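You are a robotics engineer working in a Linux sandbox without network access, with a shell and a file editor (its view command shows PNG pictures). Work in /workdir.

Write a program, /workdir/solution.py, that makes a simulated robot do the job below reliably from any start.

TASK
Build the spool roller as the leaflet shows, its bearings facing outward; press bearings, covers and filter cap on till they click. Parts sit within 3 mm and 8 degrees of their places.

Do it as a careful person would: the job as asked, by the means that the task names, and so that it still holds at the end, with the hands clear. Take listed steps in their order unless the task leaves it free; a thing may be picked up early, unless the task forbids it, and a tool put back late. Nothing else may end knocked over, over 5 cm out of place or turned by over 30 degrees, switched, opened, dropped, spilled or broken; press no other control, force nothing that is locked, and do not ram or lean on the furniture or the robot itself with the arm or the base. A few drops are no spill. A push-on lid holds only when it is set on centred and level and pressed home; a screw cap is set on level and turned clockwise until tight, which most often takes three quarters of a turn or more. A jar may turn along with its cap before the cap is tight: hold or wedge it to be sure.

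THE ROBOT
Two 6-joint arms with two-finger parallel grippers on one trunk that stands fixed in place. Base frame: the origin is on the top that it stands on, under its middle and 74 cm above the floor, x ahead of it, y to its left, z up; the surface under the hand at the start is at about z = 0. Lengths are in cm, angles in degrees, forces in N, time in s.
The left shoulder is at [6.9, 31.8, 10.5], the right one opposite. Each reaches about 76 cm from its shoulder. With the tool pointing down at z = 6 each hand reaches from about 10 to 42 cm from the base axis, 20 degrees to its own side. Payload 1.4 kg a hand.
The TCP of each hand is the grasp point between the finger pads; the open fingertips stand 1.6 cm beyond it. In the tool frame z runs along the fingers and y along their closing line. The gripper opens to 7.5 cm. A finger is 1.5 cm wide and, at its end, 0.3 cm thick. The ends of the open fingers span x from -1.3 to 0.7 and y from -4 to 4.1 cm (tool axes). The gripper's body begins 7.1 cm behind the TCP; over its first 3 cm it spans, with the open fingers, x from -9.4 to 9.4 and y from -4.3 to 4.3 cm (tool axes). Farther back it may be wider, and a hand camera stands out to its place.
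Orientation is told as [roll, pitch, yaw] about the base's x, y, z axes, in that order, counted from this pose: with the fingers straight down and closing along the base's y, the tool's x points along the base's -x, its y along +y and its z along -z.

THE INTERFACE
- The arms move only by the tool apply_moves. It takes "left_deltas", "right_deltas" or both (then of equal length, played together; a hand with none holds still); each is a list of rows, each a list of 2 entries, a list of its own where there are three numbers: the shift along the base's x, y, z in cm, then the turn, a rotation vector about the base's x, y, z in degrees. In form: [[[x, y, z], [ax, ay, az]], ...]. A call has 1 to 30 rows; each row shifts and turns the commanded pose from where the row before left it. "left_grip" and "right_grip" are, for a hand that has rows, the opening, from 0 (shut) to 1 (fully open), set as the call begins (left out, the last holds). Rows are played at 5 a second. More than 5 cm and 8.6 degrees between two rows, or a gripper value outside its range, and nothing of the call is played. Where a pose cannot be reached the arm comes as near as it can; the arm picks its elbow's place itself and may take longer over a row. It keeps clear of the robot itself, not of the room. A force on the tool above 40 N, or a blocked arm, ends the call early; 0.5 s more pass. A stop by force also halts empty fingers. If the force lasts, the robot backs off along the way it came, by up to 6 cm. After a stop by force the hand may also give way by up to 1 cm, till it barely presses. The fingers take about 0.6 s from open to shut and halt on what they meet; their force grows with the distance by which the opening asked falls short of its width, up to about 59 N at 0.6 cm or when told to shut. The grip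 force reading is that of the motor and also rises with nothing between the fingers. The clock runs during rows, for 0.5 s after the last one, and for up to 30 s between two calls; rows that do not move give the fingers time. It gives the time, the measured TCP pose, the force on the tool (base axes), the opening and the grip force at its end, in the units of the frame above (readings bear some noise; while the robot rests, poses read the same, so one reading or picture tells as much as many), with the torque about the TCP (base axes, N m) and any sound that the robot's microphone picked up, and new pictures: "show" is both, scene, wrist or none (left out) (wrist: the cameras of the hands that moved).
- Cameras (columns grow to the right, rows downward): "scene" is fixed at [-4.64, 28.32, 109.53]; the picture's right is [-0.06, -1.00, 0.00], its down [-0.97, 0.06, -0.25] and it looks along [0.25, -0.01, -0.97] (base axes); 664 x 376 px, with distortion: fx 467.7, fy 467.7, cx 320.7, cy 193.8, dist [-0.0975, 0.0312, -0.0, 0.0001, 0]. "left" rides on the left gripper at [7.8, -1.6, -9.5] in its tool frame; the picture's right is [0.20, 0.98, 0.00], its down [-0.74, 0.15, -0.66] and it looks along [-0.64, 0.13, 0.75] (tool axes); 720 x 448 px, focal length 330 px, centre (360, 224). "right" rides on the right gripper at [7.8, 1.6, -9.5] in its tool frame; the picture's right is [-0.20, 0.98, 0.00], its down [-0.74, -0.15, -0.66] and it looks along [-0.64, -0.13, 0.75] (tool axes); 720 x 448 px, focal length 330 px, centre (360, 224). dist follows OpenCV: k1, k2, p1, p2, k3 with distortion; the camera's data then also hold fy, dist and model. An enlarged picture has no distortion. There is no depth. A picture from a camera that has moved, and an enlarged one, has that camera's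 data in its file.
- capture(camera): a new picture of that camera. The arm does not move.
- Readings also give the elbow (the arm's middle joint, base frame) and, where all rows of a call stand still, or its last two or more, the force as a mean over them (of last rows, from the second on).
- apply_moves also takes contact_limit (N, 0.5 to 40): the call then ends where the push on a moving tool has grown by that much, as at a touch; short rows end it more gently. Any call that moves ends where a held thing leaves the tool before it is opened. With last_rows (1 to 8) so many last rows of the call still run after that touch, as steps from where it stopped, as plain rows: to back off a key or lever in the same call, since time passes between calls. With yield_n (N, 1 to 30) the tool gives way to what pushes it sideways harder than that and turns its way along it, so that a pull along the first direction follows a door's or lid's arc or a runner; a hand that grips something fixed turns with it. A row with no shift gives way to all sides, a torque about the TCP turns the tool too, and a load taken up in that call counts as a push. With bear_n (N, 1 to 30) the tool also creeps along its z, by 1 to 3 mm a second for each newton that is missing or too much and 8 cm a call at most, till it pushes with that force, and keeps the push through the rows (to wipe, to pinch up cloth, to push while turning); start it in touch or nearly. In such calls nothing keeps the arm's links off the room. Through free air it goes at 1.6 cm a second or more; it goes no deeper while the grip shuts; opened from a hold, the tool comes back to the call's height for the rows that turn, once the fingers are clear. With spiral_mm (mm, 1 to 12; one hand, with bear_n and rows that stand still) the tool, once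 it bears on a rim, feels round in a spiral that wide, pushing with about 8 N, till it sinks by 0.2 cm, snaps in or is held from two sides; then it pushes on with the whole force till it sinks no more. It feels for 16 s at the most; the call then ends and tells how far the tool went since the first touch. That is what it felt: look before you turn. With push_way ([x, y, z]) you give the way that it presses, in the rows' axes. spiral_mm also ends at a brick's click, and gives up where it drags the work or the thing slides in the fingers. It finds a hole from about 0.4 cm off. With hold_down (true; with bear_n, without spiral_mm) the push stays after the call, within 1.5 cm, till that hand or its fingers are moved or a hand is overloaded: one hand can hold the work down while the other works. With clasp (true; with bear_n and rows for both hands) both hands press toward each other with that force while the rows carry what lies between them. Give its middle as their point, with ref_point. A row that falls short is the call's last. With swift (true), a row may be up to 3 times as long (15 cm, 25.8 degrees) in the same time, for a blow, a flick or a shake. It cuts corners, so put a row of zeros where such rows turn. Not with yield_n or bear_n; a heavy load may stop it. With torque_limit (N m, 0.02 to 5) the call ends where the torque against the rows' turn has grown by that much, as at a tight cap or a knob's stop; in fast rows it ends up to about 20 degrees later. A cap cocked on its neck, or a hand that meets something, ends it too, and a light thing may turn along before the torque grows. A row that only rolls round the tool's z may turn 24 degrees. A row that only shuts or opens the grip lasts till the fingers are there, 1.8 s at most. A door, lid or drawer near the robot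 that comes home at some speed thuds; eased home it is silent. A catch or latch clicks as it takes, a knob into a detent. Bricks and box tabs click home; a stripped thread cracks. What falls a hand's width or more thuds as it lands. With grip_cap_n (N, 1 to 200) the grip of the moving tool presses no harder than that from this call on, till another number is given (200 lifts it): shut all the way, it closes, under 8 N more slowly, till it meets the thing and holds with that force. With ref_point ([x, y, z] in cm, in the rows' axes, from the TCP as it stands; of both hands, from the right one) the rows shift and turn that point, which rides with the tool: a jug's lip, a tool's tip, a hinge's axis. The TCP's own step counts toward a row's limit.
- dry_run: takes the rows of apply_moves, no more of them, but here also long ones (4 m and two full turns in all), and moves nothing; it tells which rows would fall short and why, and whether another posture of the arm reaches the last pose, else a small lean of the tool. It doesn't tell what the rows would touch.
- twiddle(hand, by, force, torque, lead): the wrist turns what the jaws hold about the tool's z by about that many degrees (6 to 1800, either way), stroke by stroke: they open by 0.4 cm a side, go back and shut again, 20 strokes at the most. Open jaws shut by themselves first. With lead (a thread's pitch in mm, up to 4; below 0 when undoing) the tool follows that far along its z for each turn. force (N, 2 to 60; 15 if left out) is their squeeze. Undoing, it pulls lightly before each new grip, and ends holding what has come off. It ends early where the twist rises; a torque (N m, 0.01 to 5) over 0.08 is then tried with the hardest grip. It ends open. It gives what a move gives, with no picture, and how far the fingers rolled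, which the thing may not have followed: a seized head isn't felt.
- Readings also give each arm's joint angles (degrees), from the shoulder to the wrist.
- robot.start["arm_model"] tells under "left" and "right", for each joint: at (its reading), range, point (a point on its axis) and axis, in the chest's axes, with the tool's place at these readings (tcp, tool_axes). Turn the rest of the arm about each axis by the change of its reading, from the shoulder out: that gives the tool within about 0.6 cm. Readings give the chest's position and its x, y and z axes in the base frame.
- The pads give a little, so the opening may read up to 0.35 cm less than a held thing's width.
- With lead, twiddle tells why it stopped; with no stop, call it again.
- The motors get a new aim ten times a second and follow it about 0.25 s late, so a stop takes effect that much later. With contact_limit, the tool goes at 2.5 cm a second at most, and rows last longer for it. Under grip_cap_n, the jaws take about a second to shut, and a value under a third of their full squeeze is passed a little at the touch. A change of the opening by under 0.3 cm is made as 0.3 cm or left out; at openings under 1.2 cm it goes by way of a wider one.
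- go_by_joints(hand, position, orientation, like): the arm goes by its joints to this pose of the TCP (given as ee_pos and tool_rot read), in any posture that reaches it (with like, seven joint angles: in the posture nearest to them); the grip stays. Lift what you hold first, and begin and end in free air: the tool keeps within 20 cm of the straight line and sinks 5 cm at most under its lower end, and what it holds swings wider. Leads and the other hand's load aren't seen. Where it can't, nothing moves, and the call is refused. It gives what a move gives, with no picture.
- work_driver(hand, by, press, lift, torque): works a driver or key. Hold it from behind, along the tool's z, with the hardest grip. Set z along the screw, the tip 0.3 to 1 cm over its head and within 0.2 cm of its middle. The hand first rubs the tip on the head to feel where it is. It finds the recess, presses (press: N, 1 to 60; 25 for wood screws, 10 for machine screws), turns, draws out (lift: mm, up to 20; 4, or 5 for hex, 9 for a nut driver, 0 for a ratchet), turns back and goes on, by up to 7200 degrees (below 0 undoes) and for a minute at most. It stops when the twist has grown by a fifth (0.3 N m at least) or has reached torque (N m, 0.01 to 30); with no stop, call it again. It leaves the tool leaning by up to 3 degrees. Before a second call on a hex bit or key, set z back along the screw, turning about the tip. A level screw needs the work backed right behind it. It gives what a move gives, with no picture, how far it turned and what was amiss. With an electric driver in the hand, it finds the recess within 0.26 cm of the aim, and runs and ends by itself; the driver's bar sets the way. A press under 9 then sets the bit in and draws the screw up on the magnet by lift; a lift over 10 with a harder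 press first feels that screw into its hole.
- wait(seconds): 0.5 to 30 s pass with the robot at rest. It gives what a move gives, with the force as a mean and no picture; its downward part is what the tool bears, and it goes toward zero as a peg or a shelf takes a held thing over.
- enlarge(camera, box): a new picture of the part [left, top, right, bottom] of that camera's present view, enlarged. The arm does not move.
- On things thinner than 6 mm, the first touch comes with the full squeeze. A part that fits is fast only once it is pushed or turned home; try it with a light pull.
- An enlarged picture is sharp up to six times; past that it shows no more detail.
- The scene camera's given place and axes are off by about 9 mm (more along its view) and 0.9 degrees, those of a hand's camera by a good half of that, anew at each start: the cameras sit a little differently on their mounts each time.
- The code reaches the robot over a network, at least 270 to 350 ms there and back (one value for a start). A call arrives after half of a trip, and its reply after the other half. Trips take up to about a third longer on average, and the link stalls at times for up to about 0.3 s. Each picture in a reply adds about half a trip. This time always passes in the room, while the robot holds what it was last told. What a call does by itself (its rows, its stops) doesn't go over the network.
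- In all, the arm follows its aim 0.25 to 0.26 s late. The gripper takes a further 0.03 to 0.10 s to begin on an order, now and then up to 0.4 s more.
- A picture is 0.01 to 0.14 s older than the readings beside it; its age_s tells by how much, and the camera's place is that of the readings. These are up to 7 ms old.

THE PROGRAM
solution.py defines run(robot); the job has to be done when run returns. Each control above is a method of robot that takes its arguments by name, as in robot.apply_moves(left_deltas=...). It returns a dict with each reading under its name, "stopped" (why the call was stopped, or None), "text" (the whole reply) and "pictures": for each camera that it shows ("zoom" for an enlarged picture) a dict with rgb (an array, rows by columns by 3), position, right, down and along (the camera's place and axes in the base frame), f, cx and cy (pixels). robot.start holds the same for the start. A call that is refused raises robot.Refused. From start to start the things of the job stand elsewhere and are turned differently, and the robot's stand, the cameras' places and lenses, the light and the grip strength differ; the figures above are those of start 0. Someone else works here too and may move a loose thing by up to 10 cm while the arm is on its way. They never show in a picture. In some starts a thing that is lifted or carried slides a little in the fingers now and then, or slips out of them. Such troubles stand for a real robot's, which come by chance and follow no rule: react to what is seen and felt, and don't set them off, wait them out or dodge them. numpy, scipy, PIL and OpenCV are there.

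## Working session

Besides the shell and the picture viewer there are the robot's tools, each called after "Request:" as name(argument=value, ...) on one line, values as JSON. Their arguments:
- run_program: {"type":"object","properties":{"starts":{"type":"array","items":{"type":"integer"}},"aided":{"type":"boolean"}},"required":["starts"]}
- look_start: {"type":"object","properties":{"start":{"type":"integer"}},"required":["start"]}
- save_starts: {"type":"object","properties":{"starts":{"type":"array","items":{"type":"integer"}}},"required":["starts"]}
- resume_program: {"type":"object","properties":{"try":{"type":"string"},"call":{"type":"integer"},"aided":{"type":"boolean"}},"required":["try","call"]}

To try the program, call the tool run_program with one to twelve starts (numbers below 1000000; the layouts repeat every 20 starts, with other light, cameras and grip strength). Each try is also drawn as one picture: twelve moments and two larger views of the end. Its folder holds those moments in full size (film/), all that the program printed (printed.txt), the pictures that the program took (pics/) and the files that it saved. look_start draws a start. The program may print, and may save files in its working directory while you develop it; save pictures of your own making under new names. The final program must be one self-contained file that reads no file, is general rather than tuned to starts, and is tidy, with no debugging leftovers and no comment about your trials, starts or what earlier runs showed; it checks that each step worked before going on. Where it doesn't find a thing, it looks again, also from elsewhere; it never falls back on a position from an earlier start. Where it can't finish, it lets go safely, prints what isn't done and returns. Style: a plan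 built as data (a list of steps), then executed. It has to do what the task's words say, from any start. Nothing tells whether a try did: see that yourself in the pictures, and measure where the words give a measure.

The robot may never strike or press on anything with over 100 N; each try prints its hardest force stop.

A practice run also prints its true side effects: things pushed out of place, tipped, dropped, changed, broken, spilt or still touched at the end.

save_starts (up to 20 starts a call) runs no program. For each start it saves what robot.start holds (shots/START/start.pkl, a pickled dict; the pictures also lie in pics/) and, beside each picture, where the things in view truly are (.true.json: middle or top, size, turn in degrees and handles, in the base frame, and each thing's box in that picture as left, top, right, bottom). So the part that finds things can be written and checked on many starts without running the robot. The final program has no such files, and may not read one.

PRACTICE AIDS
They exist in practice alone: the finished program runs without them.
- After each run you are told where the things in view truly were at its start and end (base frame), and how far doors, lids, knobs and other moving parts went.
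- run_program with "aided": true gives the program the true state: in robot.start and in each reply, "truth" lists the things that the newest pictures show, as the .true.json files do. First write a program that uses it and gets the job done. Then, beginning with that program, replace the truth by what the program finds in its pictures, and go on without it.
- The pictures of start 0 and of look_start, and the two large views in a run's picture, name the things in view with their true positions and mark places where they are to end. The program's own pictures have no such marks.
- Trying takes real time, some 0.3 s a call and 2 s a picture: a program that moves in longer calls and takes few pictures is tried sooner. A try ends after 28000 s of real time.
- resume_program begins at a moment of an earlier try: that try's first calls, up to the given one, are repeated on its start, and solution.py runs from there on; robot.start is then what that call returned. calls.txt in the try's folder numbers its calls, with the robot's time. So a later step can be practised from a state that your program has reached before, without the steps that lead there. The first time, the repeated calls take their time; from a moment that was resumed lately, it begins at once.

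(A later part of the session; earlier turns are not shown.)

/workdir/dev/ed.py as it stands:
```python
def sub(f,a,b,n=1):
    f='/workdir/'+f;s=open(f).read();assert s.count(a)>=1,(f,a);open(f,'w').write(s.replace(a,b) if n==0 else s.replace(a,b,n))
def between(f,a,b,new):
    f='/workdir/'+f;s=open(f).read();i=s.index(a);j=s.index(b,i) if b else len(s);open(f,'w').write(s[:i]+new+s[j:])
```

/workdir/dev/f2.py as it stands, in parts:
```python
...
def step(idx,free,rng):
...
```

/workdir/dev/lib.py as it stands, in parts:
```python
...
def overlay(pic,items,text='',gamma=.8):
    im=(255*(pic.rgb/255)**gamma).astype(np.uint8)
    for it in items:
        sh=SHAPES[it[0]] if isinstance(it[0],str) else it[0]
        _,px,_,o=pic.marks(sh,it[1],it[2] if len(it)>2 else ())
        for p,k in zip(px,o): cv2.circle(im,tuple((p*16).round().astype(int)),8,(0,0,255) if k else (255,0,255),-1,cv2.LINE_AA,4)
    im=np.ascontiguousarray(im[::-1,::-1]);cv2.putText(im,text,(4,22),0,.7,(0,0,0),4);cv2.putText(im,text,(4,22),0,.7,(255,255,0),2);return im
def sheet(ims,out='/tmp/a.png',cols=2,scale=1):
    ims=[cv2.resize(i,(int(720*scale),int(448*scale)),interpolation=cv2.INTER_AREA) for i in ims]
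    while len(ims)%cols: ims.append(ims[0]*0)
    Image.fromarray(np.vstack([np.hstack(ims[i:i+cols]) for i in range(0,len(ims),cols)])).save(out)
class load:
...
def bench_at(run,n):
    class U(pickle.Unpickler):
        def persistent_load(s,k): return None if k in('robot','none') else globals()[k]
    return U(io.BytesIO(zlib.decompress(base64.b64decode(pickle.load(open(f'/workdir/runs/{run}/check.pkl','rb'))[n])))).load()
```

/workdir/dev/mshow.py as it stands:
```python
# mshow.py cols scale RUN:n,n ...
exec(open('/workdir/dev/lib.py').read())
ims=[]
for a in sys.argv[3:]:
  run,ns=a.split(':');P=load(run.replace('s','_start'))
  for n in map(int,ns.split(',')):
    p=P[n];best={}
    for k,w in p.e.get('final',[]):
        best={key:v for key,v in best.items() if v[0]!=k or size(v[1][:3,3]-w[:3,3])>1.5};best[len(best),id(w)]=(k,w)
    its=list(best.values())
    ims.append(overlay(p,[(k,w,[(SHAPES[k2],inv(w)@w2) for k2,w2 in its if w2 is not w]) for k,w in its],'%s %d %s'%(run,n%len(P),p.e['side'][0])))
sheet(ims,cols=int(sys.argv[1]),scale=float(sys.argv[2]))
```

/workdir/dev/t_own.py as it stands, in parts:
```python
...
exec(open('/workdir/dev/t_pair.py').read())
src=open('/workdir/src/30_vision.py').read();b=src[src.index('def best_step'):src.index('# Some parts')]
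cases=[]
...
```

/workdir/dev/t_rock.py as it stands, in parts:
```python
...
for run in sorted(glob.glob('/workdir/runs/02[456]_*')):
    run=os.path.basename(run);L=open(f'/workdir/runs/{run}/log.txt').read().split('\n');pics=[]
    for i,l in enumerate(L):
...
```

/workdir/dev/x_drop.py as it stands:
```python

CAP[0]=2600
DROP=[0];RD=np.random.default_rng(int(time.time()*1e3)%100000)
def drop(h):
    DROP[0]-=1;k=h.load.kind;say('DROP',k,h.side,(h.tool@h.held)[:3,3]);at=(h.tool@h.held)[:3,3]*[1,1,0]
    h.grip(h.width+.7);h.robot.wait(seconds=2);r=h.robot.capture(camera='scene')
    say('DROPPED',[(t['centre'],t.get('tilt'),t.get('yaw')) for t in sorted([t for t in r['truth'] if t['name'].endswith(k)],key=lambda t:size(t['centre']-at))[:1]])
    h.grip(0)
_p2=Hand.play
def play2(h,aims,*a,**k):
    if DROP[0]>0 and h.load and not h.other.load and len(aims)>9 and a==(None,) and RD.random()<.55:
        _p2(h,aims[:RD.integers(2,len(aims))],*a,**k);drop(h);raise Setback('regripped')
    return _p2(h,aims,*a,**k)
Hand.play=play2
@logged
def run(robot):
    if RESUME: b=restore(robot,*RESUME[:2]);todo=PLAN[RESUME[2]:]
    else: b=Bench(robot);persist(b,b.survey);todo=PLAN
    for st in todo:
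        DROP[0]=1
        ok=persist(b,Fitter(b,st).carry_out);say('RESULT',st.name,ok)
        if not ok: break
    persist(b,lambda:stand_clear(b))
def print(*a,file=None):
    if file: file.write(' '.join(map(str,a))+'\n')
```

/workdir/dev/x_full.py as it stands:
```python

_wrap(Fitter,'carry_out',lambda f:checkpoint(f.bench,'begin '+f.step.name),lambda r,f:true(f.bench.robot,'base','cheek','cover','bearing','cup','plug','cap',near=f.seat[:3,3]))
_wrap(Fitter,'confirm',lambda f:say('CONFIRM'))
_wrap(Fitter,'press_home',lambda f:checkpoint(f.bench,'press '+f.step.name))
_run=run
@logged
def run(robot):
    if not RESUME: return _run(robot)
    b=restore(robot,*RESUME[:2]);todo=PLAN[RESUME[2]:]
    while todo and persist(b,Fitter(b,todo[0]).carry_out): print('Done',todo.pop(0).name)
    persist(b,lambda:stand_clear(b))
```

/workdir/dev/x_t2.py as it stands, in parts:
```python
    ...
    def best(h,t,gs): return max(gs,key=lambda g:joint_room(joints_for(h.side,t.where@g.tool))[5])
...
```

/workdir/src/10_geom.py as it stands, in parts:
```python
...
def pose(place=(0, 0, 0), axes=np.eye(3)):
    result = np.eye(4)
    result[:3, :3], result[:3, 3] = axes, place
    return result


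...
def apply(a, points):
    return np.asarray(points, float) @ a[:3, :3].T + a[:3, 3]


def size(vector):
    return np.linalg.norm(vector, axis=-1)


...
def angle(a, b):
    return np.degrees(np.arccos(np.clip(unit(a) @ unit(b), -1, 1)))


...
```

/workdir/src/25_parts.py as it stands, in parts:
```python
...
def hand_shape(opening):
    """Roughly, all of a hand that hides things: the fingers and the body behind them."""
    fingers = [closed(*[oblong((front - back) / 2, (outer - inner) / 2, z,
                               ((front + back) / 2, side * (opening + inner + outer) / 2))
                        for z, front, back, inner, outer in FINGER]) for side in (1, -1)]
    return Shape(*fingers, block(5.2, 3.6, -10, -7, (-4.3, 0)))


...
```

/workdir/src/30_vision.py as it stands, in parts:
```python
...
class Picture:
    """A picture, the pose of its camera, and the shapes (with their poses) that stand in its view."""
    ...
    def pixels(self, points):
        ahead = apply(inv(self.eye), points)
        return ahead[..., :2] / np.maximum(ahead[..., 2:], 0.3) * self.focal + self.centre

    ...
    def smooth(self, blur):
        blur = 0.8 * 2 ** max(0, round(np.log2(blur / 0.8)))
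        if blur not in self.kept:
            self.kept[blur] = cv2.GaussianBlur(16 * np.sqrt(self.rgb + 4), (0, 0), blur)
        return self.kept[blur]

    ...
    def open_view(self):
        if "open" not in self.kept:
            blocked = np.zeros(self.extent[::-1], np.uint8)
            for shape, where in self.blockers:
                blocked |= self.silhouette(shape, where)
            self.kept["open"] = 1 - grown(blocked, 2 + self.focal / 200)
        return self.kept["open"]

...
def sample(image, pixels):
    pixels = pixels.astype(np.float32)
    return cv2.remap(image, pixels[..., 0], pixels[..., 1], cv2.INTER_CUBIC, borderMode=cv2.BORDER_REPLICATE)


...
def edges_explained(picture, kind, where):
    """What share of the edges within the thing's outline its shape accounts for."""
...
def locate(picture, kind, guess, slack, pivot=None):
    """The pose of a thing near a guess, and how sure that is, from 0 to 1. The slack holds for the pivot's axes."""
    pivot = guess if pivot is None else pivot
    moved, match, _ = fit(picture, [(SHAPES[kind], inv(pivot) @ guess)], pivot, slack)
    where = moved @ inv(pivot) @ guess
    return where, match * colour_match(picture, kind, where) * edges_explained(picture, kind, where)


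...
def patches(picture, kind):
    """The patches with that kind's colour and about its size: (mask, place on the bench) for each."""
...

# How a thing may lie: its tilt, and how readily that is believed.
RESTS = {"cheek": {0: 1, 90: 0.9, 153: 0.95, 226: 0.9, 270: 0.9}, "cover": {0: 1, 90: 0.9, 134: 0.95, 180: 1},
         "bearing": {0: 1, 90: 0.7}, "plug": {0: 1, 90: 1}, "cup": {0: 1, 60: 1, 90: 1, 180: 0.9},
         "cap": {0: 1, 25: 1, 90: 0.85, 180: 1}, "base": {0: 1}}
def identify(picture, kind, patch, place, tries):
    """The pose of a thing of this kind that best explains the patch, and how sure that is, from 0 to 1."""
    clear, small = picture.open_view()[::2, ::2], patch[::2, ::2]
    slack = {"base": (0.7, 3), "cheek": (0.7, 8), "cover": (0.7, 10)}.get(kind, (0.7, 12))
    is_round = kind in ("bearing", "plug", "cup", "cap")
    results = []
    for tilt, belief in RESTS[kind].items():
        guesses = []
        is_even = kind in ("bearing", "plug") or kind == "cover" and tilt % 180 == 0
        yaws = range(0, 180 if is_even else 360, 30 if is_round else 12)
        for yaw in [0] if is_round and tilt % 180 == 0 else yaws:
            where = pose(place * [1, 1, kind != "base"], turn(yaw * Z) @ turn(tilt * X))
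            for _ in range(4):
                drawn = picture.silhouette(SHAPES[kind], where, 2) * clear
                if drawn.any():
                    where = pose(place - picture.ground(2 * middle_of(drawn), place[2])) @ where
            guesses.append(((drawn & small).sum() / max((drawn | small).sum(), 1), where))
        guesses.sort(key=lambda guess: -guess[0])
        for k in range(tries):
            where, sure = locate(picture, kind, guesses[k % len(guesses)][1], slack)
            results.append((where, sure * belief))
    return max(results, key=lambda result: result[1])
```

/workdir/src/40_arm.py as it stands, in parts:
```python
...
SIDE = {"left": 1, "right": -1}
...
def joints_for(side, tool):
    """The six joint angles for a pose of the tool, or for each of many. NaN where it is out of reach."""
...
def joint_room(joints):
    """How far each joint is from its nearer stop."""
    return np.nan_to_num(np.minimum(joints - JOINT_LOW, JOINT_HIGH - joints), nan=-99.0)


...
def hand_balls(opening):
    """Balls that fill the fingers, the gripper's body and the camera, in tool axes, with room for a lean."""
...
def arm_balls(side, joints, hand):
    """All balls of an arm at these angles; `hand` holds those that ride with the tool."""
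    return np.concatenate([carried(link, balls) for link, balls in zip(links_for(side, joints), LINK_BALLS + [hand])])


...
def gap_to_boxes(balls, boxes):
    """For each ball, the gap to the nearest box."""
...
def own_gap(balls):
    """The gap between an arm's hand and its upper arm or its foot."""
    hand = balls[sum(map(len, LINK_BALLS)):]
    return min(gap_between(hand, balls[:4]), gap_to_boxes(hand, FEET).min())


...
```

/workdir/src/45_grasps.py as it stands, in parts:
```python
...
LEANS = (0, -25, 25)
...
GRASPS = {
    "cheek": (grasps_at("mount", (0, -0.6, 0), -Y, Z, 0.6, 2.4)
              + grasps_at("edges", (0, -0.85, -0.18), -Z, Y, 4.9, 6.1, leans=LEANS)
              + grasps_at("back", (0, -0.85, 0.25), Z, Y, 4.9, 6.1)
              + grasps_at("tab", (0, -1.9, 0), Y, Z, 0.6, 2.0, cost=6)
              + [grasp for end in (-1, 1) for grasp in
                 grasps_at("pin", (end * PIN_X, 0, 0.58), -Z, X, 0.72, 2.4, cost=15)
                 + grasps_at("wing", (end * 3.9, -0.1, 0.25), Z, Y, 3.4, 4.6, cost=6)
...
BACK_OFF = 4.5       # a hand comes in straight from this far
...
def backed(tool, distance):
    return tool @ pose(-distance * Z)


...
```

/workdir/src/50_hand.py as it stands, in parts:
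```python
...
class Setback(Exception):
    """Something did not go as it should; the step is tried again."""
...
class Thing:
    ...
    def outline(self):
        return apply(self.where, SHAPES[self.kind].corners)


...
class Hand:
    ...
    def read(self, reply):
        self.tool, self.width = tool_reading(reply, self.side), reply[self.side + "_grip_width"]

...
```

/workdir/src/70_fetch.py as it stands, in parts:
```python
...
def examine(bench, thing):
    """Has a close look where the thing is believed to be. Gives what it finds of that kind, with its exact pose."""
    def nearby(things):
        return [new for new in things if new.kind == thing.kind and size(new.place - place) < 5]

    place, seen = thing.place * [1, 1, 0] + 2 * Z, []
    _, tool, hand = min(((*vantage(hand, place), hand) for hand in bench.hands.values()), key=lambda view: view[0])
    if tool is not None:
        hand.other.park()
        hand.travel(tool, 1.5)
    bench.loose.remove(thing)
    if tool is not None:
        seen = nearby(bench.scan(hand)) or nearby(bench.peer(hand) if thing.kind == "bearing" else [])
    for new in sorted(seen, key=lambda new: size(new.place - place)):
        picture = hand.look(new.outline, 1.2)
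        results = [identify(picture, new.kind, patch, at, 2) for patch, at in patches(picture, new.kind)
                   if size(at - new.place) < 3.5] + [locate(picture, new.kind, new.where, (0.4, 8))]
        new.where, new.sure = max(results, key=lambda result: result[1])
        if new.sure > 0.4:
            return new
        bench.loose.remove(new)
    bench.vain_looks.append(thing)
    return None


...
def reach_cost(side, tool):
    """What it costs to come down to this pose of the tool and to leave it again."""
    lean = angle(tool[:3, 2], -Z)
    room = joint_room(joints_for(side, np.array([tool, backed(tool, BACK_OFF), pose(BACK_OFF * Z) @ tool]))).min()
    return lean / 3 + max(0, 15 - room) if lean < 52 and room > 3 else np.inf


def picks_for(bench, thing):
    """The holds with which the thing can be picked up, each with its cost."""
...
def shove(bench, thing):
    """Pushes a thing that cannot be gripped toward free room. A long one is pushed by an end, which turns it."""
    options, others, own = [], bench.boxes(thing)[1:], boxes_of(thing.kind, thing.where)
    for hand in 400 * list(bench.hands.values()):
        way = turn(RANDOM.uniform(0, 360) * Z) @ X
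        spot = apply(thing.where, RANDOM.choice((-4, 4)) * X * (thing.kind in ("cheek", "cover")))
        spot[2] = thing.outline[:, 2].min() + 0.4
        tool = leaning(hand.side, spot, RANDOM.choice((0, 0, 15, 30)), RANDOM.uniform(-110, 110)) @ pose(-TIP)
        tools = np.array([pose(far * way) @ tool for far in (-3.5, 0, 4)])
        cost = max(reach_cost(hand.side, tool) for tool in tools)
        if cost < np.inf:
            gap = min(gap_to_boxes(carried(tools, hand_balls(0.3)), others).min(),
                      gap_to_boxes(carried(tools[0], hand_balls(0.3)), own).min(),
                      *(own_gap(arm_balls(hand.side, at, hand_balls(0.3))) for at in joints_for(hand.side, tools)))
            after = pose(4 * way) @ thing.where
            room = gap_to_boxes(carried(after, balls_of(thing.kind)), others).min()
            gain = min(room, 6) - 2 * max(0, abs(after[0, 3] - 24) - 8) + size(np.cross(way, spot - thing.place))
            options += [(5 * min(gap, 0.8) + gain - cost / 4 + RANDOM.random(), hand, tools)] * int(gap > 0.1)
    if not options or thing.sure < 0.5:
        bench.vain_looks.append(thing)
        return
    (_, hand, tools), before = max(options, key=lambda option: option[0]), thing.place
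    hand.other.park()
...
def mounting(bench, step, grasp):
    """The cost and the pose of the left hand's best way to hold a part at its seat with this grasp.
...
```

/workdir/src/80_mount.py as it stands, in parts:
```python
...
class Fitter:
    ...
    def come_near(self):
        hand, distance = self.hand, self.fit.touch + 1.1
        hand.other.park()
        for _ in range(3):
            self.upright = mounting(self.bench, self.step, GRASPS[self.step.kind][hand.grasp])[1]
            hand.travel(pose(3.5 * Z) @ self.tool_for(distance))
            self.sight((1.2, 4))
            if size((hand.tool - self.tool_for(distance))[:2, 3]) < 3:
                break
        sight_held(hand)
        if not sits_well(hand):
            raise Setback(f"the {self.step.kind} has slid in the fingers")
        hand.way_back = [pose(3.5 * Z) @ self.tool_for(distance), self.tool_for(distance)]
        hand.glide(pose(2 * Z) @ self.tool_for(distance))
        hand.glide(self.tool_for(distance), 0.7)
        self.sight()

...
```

```bash
cd /workdir; cat > dev/t_why.py <<'E'
exec(open('/workdir/dev/lib.py').read())
def why(b,t):
    boxes=b.boxes(t)[1:];print(t.kind,t.place,t.where[:3,0],t.where[:3,2],t.outline[:,2].min())
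    for side in SIDE:
        for n,g in enumerate(GRASPS[t.kind]):
            tool=t.where@g.tool;lean=angle(tool[:3,2],-Z)
            r=joint_room(joints_for(side,np.array([tool,backed(tool,BACK_OFF),pose(BACK_OFF*Z)@tool]))).min(0)
            if lean<52 and r.min()>-12:
                B=arm_balls(side,joints_for(side,tool),hand_balls(g.gap))
                print('  ',side[0],n,g.name,'lean %.0f room %.0f j%d gap %.1f bench %.1f own %.1f'%(lean,r.min(),r.argmin()+1,gap_to_boxes(B,boxes).min(),(B[:,2]-B[:,3]).min()-t.outline[:,2].min(),own_gap(B)))
if __name__=='__main__':
  for run,n,kind in (('028_start52',43,'cheek'),('028_start48',257,'cover')):
    C=pickle.load(open(f'/workdir/runs/{run}/check.pkl','rb'));b=bench_at(run,min(C));b.loose=[t for t in b.loose if t.kind!=kind]
    for k,w in load(run).L[n]['final']: why(b,Thing(k,w))
E
python3 dev/t_why.py; python3 dev/mshow.py 2 .7 028s48:256,258
```

```text
cheek [39.08 43.85  1.44] [-0.28  0.96  0.08] [ 0.23 -0.02  0.97] 0.27242051065002815
   l 2 edges lean 13 room 2 j4 gap 3.2 bench -0.0 own 20.0
   l 3 edges lean 13 room 3 j4 gap 1.7 bench -0.0 own 20.0
   l 4 edges lean 32 room 0 j4 gap 2.0 bench -0.0 own 19.8
   l 5 edges lean 23 room -3 j4 gap 4.3 bench 0.0 own 19.2
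   l 6 edges lean 23 room -3 j4 gap -0.4 bench 0.0 own 19.0
   l 7 edges lean 32 room 3 j4 gap -1.0 bench -0.1 own 19.3
   l 12 pin lean 13 room -4 j4 gap -1.6 bench 1.1 own 10.1
   l 18 pin lean 13 room -6 j4 gap 1.5 bench 1.8 own 10.3
cheek [39.07 43.84  1.46] [-0.28  0.96  0.08] [ 0.23 -0.01  0.97] 0.3066244870456727
   l 2 edges lean 13 room 2 j4 gap 3.2 bench -0.0 own 19.9
   l 3 edges lean 13 room 3 j4 gap 1.7 bench -0.0 own 20.0
   l 4 edges lean 32 room 0 j4 gap 2.1 bench -0.0 own 19.8
   l 5 edges lean 24 room -3 j4 gap 4.3 bench 0.0 own 19.1
   l 6 edges lean 24 room -3 j4 gap -0.5 bench -0.0 own 18.9
   l 7 edges lean 32 room 3 j4 gap -0.9 bench -0.1 own 19.3
   l 12 pin lean 13 room -5 j4 gap -1.6 bench 1.1 own 10.1
   l 18 pin lean 13 room -6 j4 gap 1.4 bench 1.8 own 10.3
cover [33.52 -0.87  1.76] [ 0.36  0.93 -0.03] [-0.45  0.15 -0.88] 0.5201648791688824
cover [33.59 -1.1   1.31] [ 0.37  0.93 -0.05] [ 0.42 -0.12  0.9 ] 0.22771266301021842
   l 12 rib lean 37 room -10 j4 gap -3.1 bench 0.6 own 19.4
   l 15 rib lean 37 room -8 j4 gap -1.2 bench 0.8 own 19.9
   l 24 edges lean 37 room -9 j4 gap -3.8 bench -0.4 own 19.4
   l 27 edges lean 37 room -6 j4 gap -0.3 bench -0.0 own 20.2
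   r 8 rib lean 33 room 24 j4 gap 3.2 bench 0.7 own 16.5
   r 11 rib lean 33 room 25 j4 gap 0.8 bench 0.9 own 15.5
   r 19 edges lean 26 room -9 j4 gap 2.2 bench 0.1 own 11.6
   r 20 edges lean 33 room 24 j4 gap 3.2 bench -0.3 own 17.1
   r 23 edges lean 33 room 26 j4 gap 0.2 bench 0.1 own 14.8
```

View /tmp/a.png

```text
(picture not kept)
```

```bash
cd /workdir; cat > dev/t_flip.py <<'E'
exec(open('/workdir/dev/lib.py').read())
import re,os
if not os.path.exists('/tmp/flip.pkl'):
  rows=[]
  for run in sorted(glob.glob('/workdir/runs/02*')):
    run=os.path.basename(run);L=open(f'/workdir/runs/{run}/log.txt').read().split('\n');P=load(run)
    for i,l in enumerate(L[:-1]):
        if l.startswith('  pic') and int(l.split()[-1])>340 and L[i+1].startswith('   identify cover'):
            n=int(l.split()[1]);e=P.L[n];w=e['final'][0][1];T=[t for t in e['truth'] if t['name'].endswith('cover')]
            if not T: continue
            t=min(T,key=lambda t:size(t['centre']-w[:3,3]));p=P[n];out={}
            for tilt in (0,90,134,180):
                RESTS['cover']={tilt:1};r=[identify(p,'cover',m,at,2) for m,at in patches(p,'cover') if size(at-w[:3,3])<3.5]
                if r: out[tilt]=max(r,key=lambda r:r[1])
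            if out: rows.append((run,n,e,t.get('tilt',0),out))
  pickle.dump(rows,open('/tmp/flip.pkl','wb'))
rows=pickle.load(open('/tmp/flip.pkl','rb'))
def pic(e):
    e=dict(e);e['rgb']=cv2.imdecode(e['png'],1);return Picture(e,e['eye'],e['tint'],[(hand_shape(round(e['width'],1)),e['tool'])])
if __name__=='__main__':
  for run,n,e,tilt,out in rows:
    p=pic(e);print(run[2]+run[-2:],n,'T%d'%tilt,*['%.0f/%.0f'%(100*out[k][1],100*edges_explained(p,'cover',out[k][0])) for k in (0,180)],end=' | ')
E
time python3 dev/t_flip.py
```

```text
421 130 T16 85/91 59/61 | 421 211 T0 67/82 60/68 | 424 126 T19 49/61 36/51 | 424 214 T0 76/83 54/56 | 427 135 T0 65/72 55/60 | 427 142 T0 67/73 58/60 | 427 161 T0 65/73 55/58 | 427 240 T11 71/75 61/63 | 432 138 T29 57/66 42/48 | 432 218 T9 69/74 44/46 | 432 242 T173 45/73 49/72 | 432 244 T173 55/78 61/78 | 432 249 T180 67/86 74/85 | 435 142 T13 68/78 50/56 | 435 228 T0 72/80 51/54 | 436 130 T0 57/67 42/49 | 436 215 T0 67/75 56/59 | 439 186 T0 66/75 56/62 | 439 260 T17 67/79 50/54 | 522 199 T7 66/71 54/58 | 522 404 T0 60/75 54/60 | 522 411 T0 57/73 47/55 | 522 418 T0 77/91 56/62 | 522 426 T0 63/72 50/54 | 522 434 T0 65/76 51/57 | 526 167 T5 72/79 62/65 | 526 174 T0 68/76 51/54 | 526 180 T0 77/86 53/58 | 526 265 T0 74/79 57/60 | 526 272 T0 72/78 55/58 | 529 202 T0 71/76 58/61 | 529 208 T0 73/78 48/56 | 529 319 T7 70/79 48/50 | 529 326 T17 71/77 47/50 | 529 332 T0 64/76 45/52 | 633 233 T9 69/75 61/62 | 633 238 T8 70/81 55/60 | 633 259 T0 68/75 56/59 | 633 428 T0 61/67 51/53 | 633 436 T0 68/74 48/51 | 634 213 T0 74/81 51/54 | 634 221 T5 61/70 52/56 | 634 237 T167 71/86 81/85 | 634 260 T90 13/42 34/61 | 634 268 T7 54/59 49/51 | 638 185 T0 74/81 51/54 | 638 296 T180 78/92 87/92 | 841 137 T16 81/86 50/52 | 841 214 T0 66/73 57/60 | 847 138 T0 66/72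 56/60 | 847 219 T11 73/76 60/62 | 848 168 T17 64/70 51/55 | 848 175 T19 72/77 50/52 | 848 257 T26 63/72 66/67 | 848 260 T25 63/71 45/49 | 851 138 T0 61/69 49/52 | 851 218 T10 52/63 45/53 | 852 133 T29 60/69 44/48 | 852 153 T0 67/74 46/48 | 852 244 T10 68/73 44/46 | 854 147 T0 72/81 50/56 | 854 225 T7 53/64 47/52 | 856 141 T0 67/77 54/58 | 856 216 T0 75/79 60/63 | 859 132 T18 72/83 52/62 | 859 224 T17 49/61 35/50 | 
real	1m12.453s
user	2m14.199s
sys	0m2.186s
```

```bash
cd /workdir; sed -n '/^def cover_shape/,/^def bearing_shape/p' src/25_parts.py; sed -n '/^class Shape/,/def /p' src/20_mesh.py; cat > /tmp/t.py <<'E'
exec(open('/workdir/dev/t_flip.py').read().split('if __name__')[0])
ims=[]
for run,n,e,tilt,out in rows:
    p=pic(e);w=out[180][0]
    q=p.pixels(apply(w,[(x,y,-.22) for x in np.linspace(-3.4,3.4,40) for y in np.linspace(-1,1,20)]));ok=sample(p.open_view(),q)[:,0]>0
    g=sample(p.smooth(1.6)[...,1],q)[:,0].reshape(40,20);ok=ok.reshape(40,20)
    d=np.abs(g[:,2:]-g[:,:-2])*(ok[:,2:]&ok[:,:-2]);print('T%d'%tilt,'%.0f'%np.percentile(d.max(1),60),end=' | ')
    if (run[-2:],n) in (('48',257),('32',242)): ims+=[overlay(p,[('cover',out[0][0])])]
sheet(ims,cols=2,scale=.8)
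E
python3 /tmp/t.py
```

```text
def cover_shape():
    holes = [lathe([(0.44, 0.236), (0.43, 0.236), (0.43, -0.236), (0.44, -0.236)], (side * PIN_X, 0), 24)
             for side in (-1, 1)]
    rib = [oblong(2.77 + out, 0.59 + out, 0.236, corner=0.16 + out) for out in (0.01, 0)]
    rib += rounded_block(2.77, 0.59, 0, 1.07, 0.15, corner=0.16)[5:]
    return Shape(block(5.99, 1.385, -0.235, 0.235), rib, *holes, paint="cover")


def bearing_shape():
class Shape:
    """A surface made of lofts. A loft is a list of closed, counter-clockwise outlines, from the bottom up."""

    def __init__(self, *lofts, paint=None):
T16 37 | T0 28 | T19 27 | T0 27 | T0 44 | T0 47 | T0 41 | T11 43 | T29 58 | T9 27 | T173 2 | T173 3 | T180 2 | T13 30 | T0 30 | T0 28 | T0 38 | T0 53 | T17 34 | T7 43 | T0 41 | T0 37 | T0 28 | T0 40 | T0 39 | T5 43 | T0 39 | T0 22 | T0 37 | T0 36 | T0 47 | T0 48 | T7 25 | T17 39 | T0 34 | T9 39 | T8 40 | T0 48 | T0 43 | T0 26 | T0 33 | T5 43 | T167 5 | T90 3 | T7 40 | T0 30 | T180 3 | T16 34 | T0 36 | T0 52 | T11 47 | T17 43 | T19 34 | T26 26 | T25 44 | T0 37 | T10 36 | T29 53 | T0 28 | T10 38 | T0 32 | T7 41 | T0 36 | T0 42 | T18 22 | T17 31 | 
```

View /tmp/a.png

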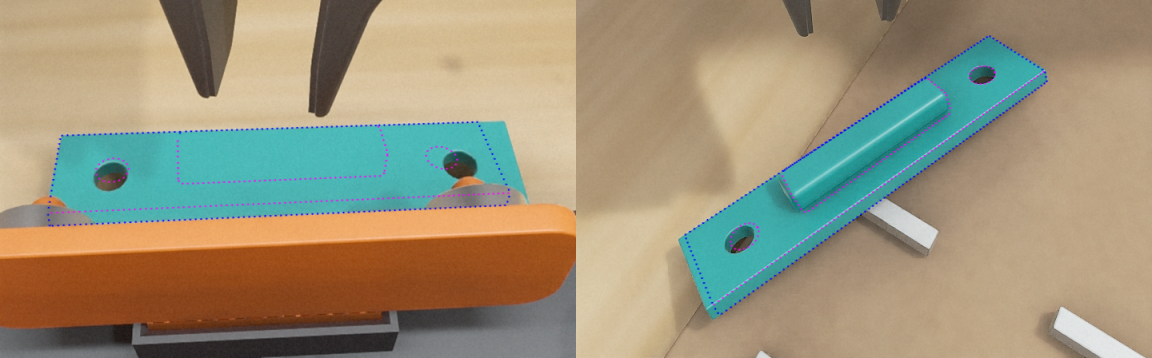

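```bash
cd /workdir; cat > /tmp/e.py <<'E'
exec(open('dev/ed.py').read())
sub('src/30_vision.py','''# How a thing may lie:''','''def shows_proper_face(picture, cover):
    """A cover's outline is much the same from both sides, but only its back is plain."""
    side = np.sign(apply(inv(cover), picture.eye[:3, 3])[2])
    grid = [[(x, y, 0.22 * side) for y in np.linspace(-1, 1, 10)] for x in np.linspace(-3, 3, 30)]
    pixels = picture.pixels(apply(cover, grid))
    shade, shown = sample(picture.smooth(1.6), pixels)[..., 1], sample(picture.open_view(), pixels)
    contrast = np.percentile((abs(np.diff(shade)) * shown[:, 1:] * shown[:, :-1]).max(1), 60)
    return (contrast > 12) == (side > 0)


# How a thing may lie:''')
sub('src/30_vision.py','''            results.append((where, sure * belief))''','''            if kind == "cover" and not shows_proper_face(picture, where):
                sure *= 0.7
            results.append((where, sure * belief))''')
sub('src/70_fetch.py','''        results = [identify(picture, new.kind, patch, at, 2) for patch, at in patches(picture, new.kind)
                   if size(at - new.place) < 3.5] + [locate(picture, new.kind, new.where, (0.4, 8))]
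''','''        results = [identify(picture, new.kind, patch, at, 2) for patch, at in patches(picture, new.kind)
                   if size(at - new.place) < 3.5] + [locate_loose(picture, new.kind, new.where, (0.4, 8))]
''')
sub('src/30_vision.py','''            where, sure = locate(picture, kind, guesses[k % len(guesses)][1], slack)
            if kind == "cover" and not shows_proper_face(picture, where):
                sure *= 0.7
''','''            where, sure = locate_loose(picture, kind, guesses[k % len(guesses)][1], slack)
''')
sub('src/30_vision.py','''# How a thing may lie:''','''def locate_loose(picture, kind, guess, slack):
    """Like `locate`, for a thing that may lie either way up."""
    where, sure = locate(picture, kind, guess, slack)
    return where, sure * (0.7 if kind == "cover" and not shows_proper_face(picture, where) else 1)


# How a thing may lie:''')
sub('src/70_fetch.py','''    room = joint_room(joints_for(side, np.array([tool, backed(tool, BACK_OFF), pose(BACK_OFF * Z) @ tool]))).min()
''','''    tools = np.array([tool, backed(tool, BACK_OFF), pose(BACK_OFF * Z) @ tool])
    room = (joint_room(joints_for(side, tools)).min(1) + (0, 2, 4)).min()
''')
sub('src/70_fetch.py','for far in (-3.5, 0, 4)]','for far in (-3.5, -1, 1.2)]')
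sub('src/70_fetch.py','after = pose(4 * way)','after = pose(3 * way)')
sub('src/45_grasps.py','0.72, 2.4, cost=15)','0.72, 2.4, cost=15, leans=LEANS)')
E
python3 /tmp/e.py; cat > /tmp/t.py <<'E'
exec(open('/workdir/dev/t_flip.py').read().split('if __name__')[0])
print([(run[-2:],n,tilt) for run,n,e,tilt,out in rows if (shows_proper_face(pic(e),out[0][0]),shows_proper_face(pic(e),out[180][0]))!=(tilt<45,tilt>45)])
import os
for run in sorted(glob.glob('/workdir/runs/02*')):
    run=os.path.basename(run);C=pickle.load(open(f'/workdir/runs/{run}/check.pkl','rb'));b=bench_at(run,min(C))
    if not hasattr(b,'clothes'): b.clothes=[]
    print(int(run[-2:])%20,*['%s%d/%.0f'%(t.kind[:2],len(p),min(p)[0] if p else 0) for t in b.loose if t.sure>.5 for p in [picks_for(b,t)] if not p or min(p)[0]>14],end=' | ')
E
python3 /tmp/t.py
```

```text
[('34', 260, 90)]
1 ch11/17 | 4 co3/22 | 7 | 12 ch2/25 | 15 | 16 | 19 co2/33 ca10/15 be0/0 | 0 | 2 ch5/21 co13/15 | 3 co0/0 ch4/24 | 5 ca5/20 be2/24 | 6 ch12/18 be0/0 co9/21 | 9 ch8/15 ca9/25 | 10 co8/15 | 11 ch9/18 ch0/0 co4/72 | 13 co4/15 ch2/28 | 14 | 17 ch12/15 | 18 ch10/18 | 1 ch11/17 cu2/16 co9/21 | 7 ch6/16 be0/0 co1/104 | 8 co4/17 | 11 ch9/40 ch2/24 cu19/19 pl3/188 | 12 ch2/25 ca10/18 be0/0 | 14 | 16 | 19 co6/24 ca10/14 co5/25 | 
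```

```bash
cd /workdir; cat > /tmp/e.py <<'E'
exec(open('dev/ed.py').read())
sub('src/80_mount.py','''            self.upright = mounting(self.bench, self.step, GRASPS[self.step.kind][hand.grasp])[1]
''','''            cost, self.upright = mounting(self.bench, self.step, GRASPS[self.step.kind][hand.grasp])
            if cost == np.inf:
                raise Setback(f"the {self.step.name}'s place is out of reach with this hold")
''')
E
python3 /tmp/e.py; rm -rf runs/025*; dev/build.sh dev/x_log.py dev/x_full.py dev/x_drop.py; python3 - <<'E'
exec(open('/workdir/dev/lib.py').read())
import os
ims=[]
for run in sorted(glob.glob('/workdir/runs/028*'))[:6]:
    P=load(os.path.basename(run));best=None
    for n,e in enumerate(P.L):
        L=[t for t in e['truth'] if t['name']=='roller leaflet']
        if L and e['f']<340:
            a=apply(inv(e['eye']),np.array(L[0]['centre']));c=a[2]/size(a)
            if best is None or c>best[0]: best=(c,n)
    ims.append(overlay(P[best[1]],[],run[-2:]))
sheet(ims,cols=3,scale=.65)
E
```

```text
2068 solution.py
```

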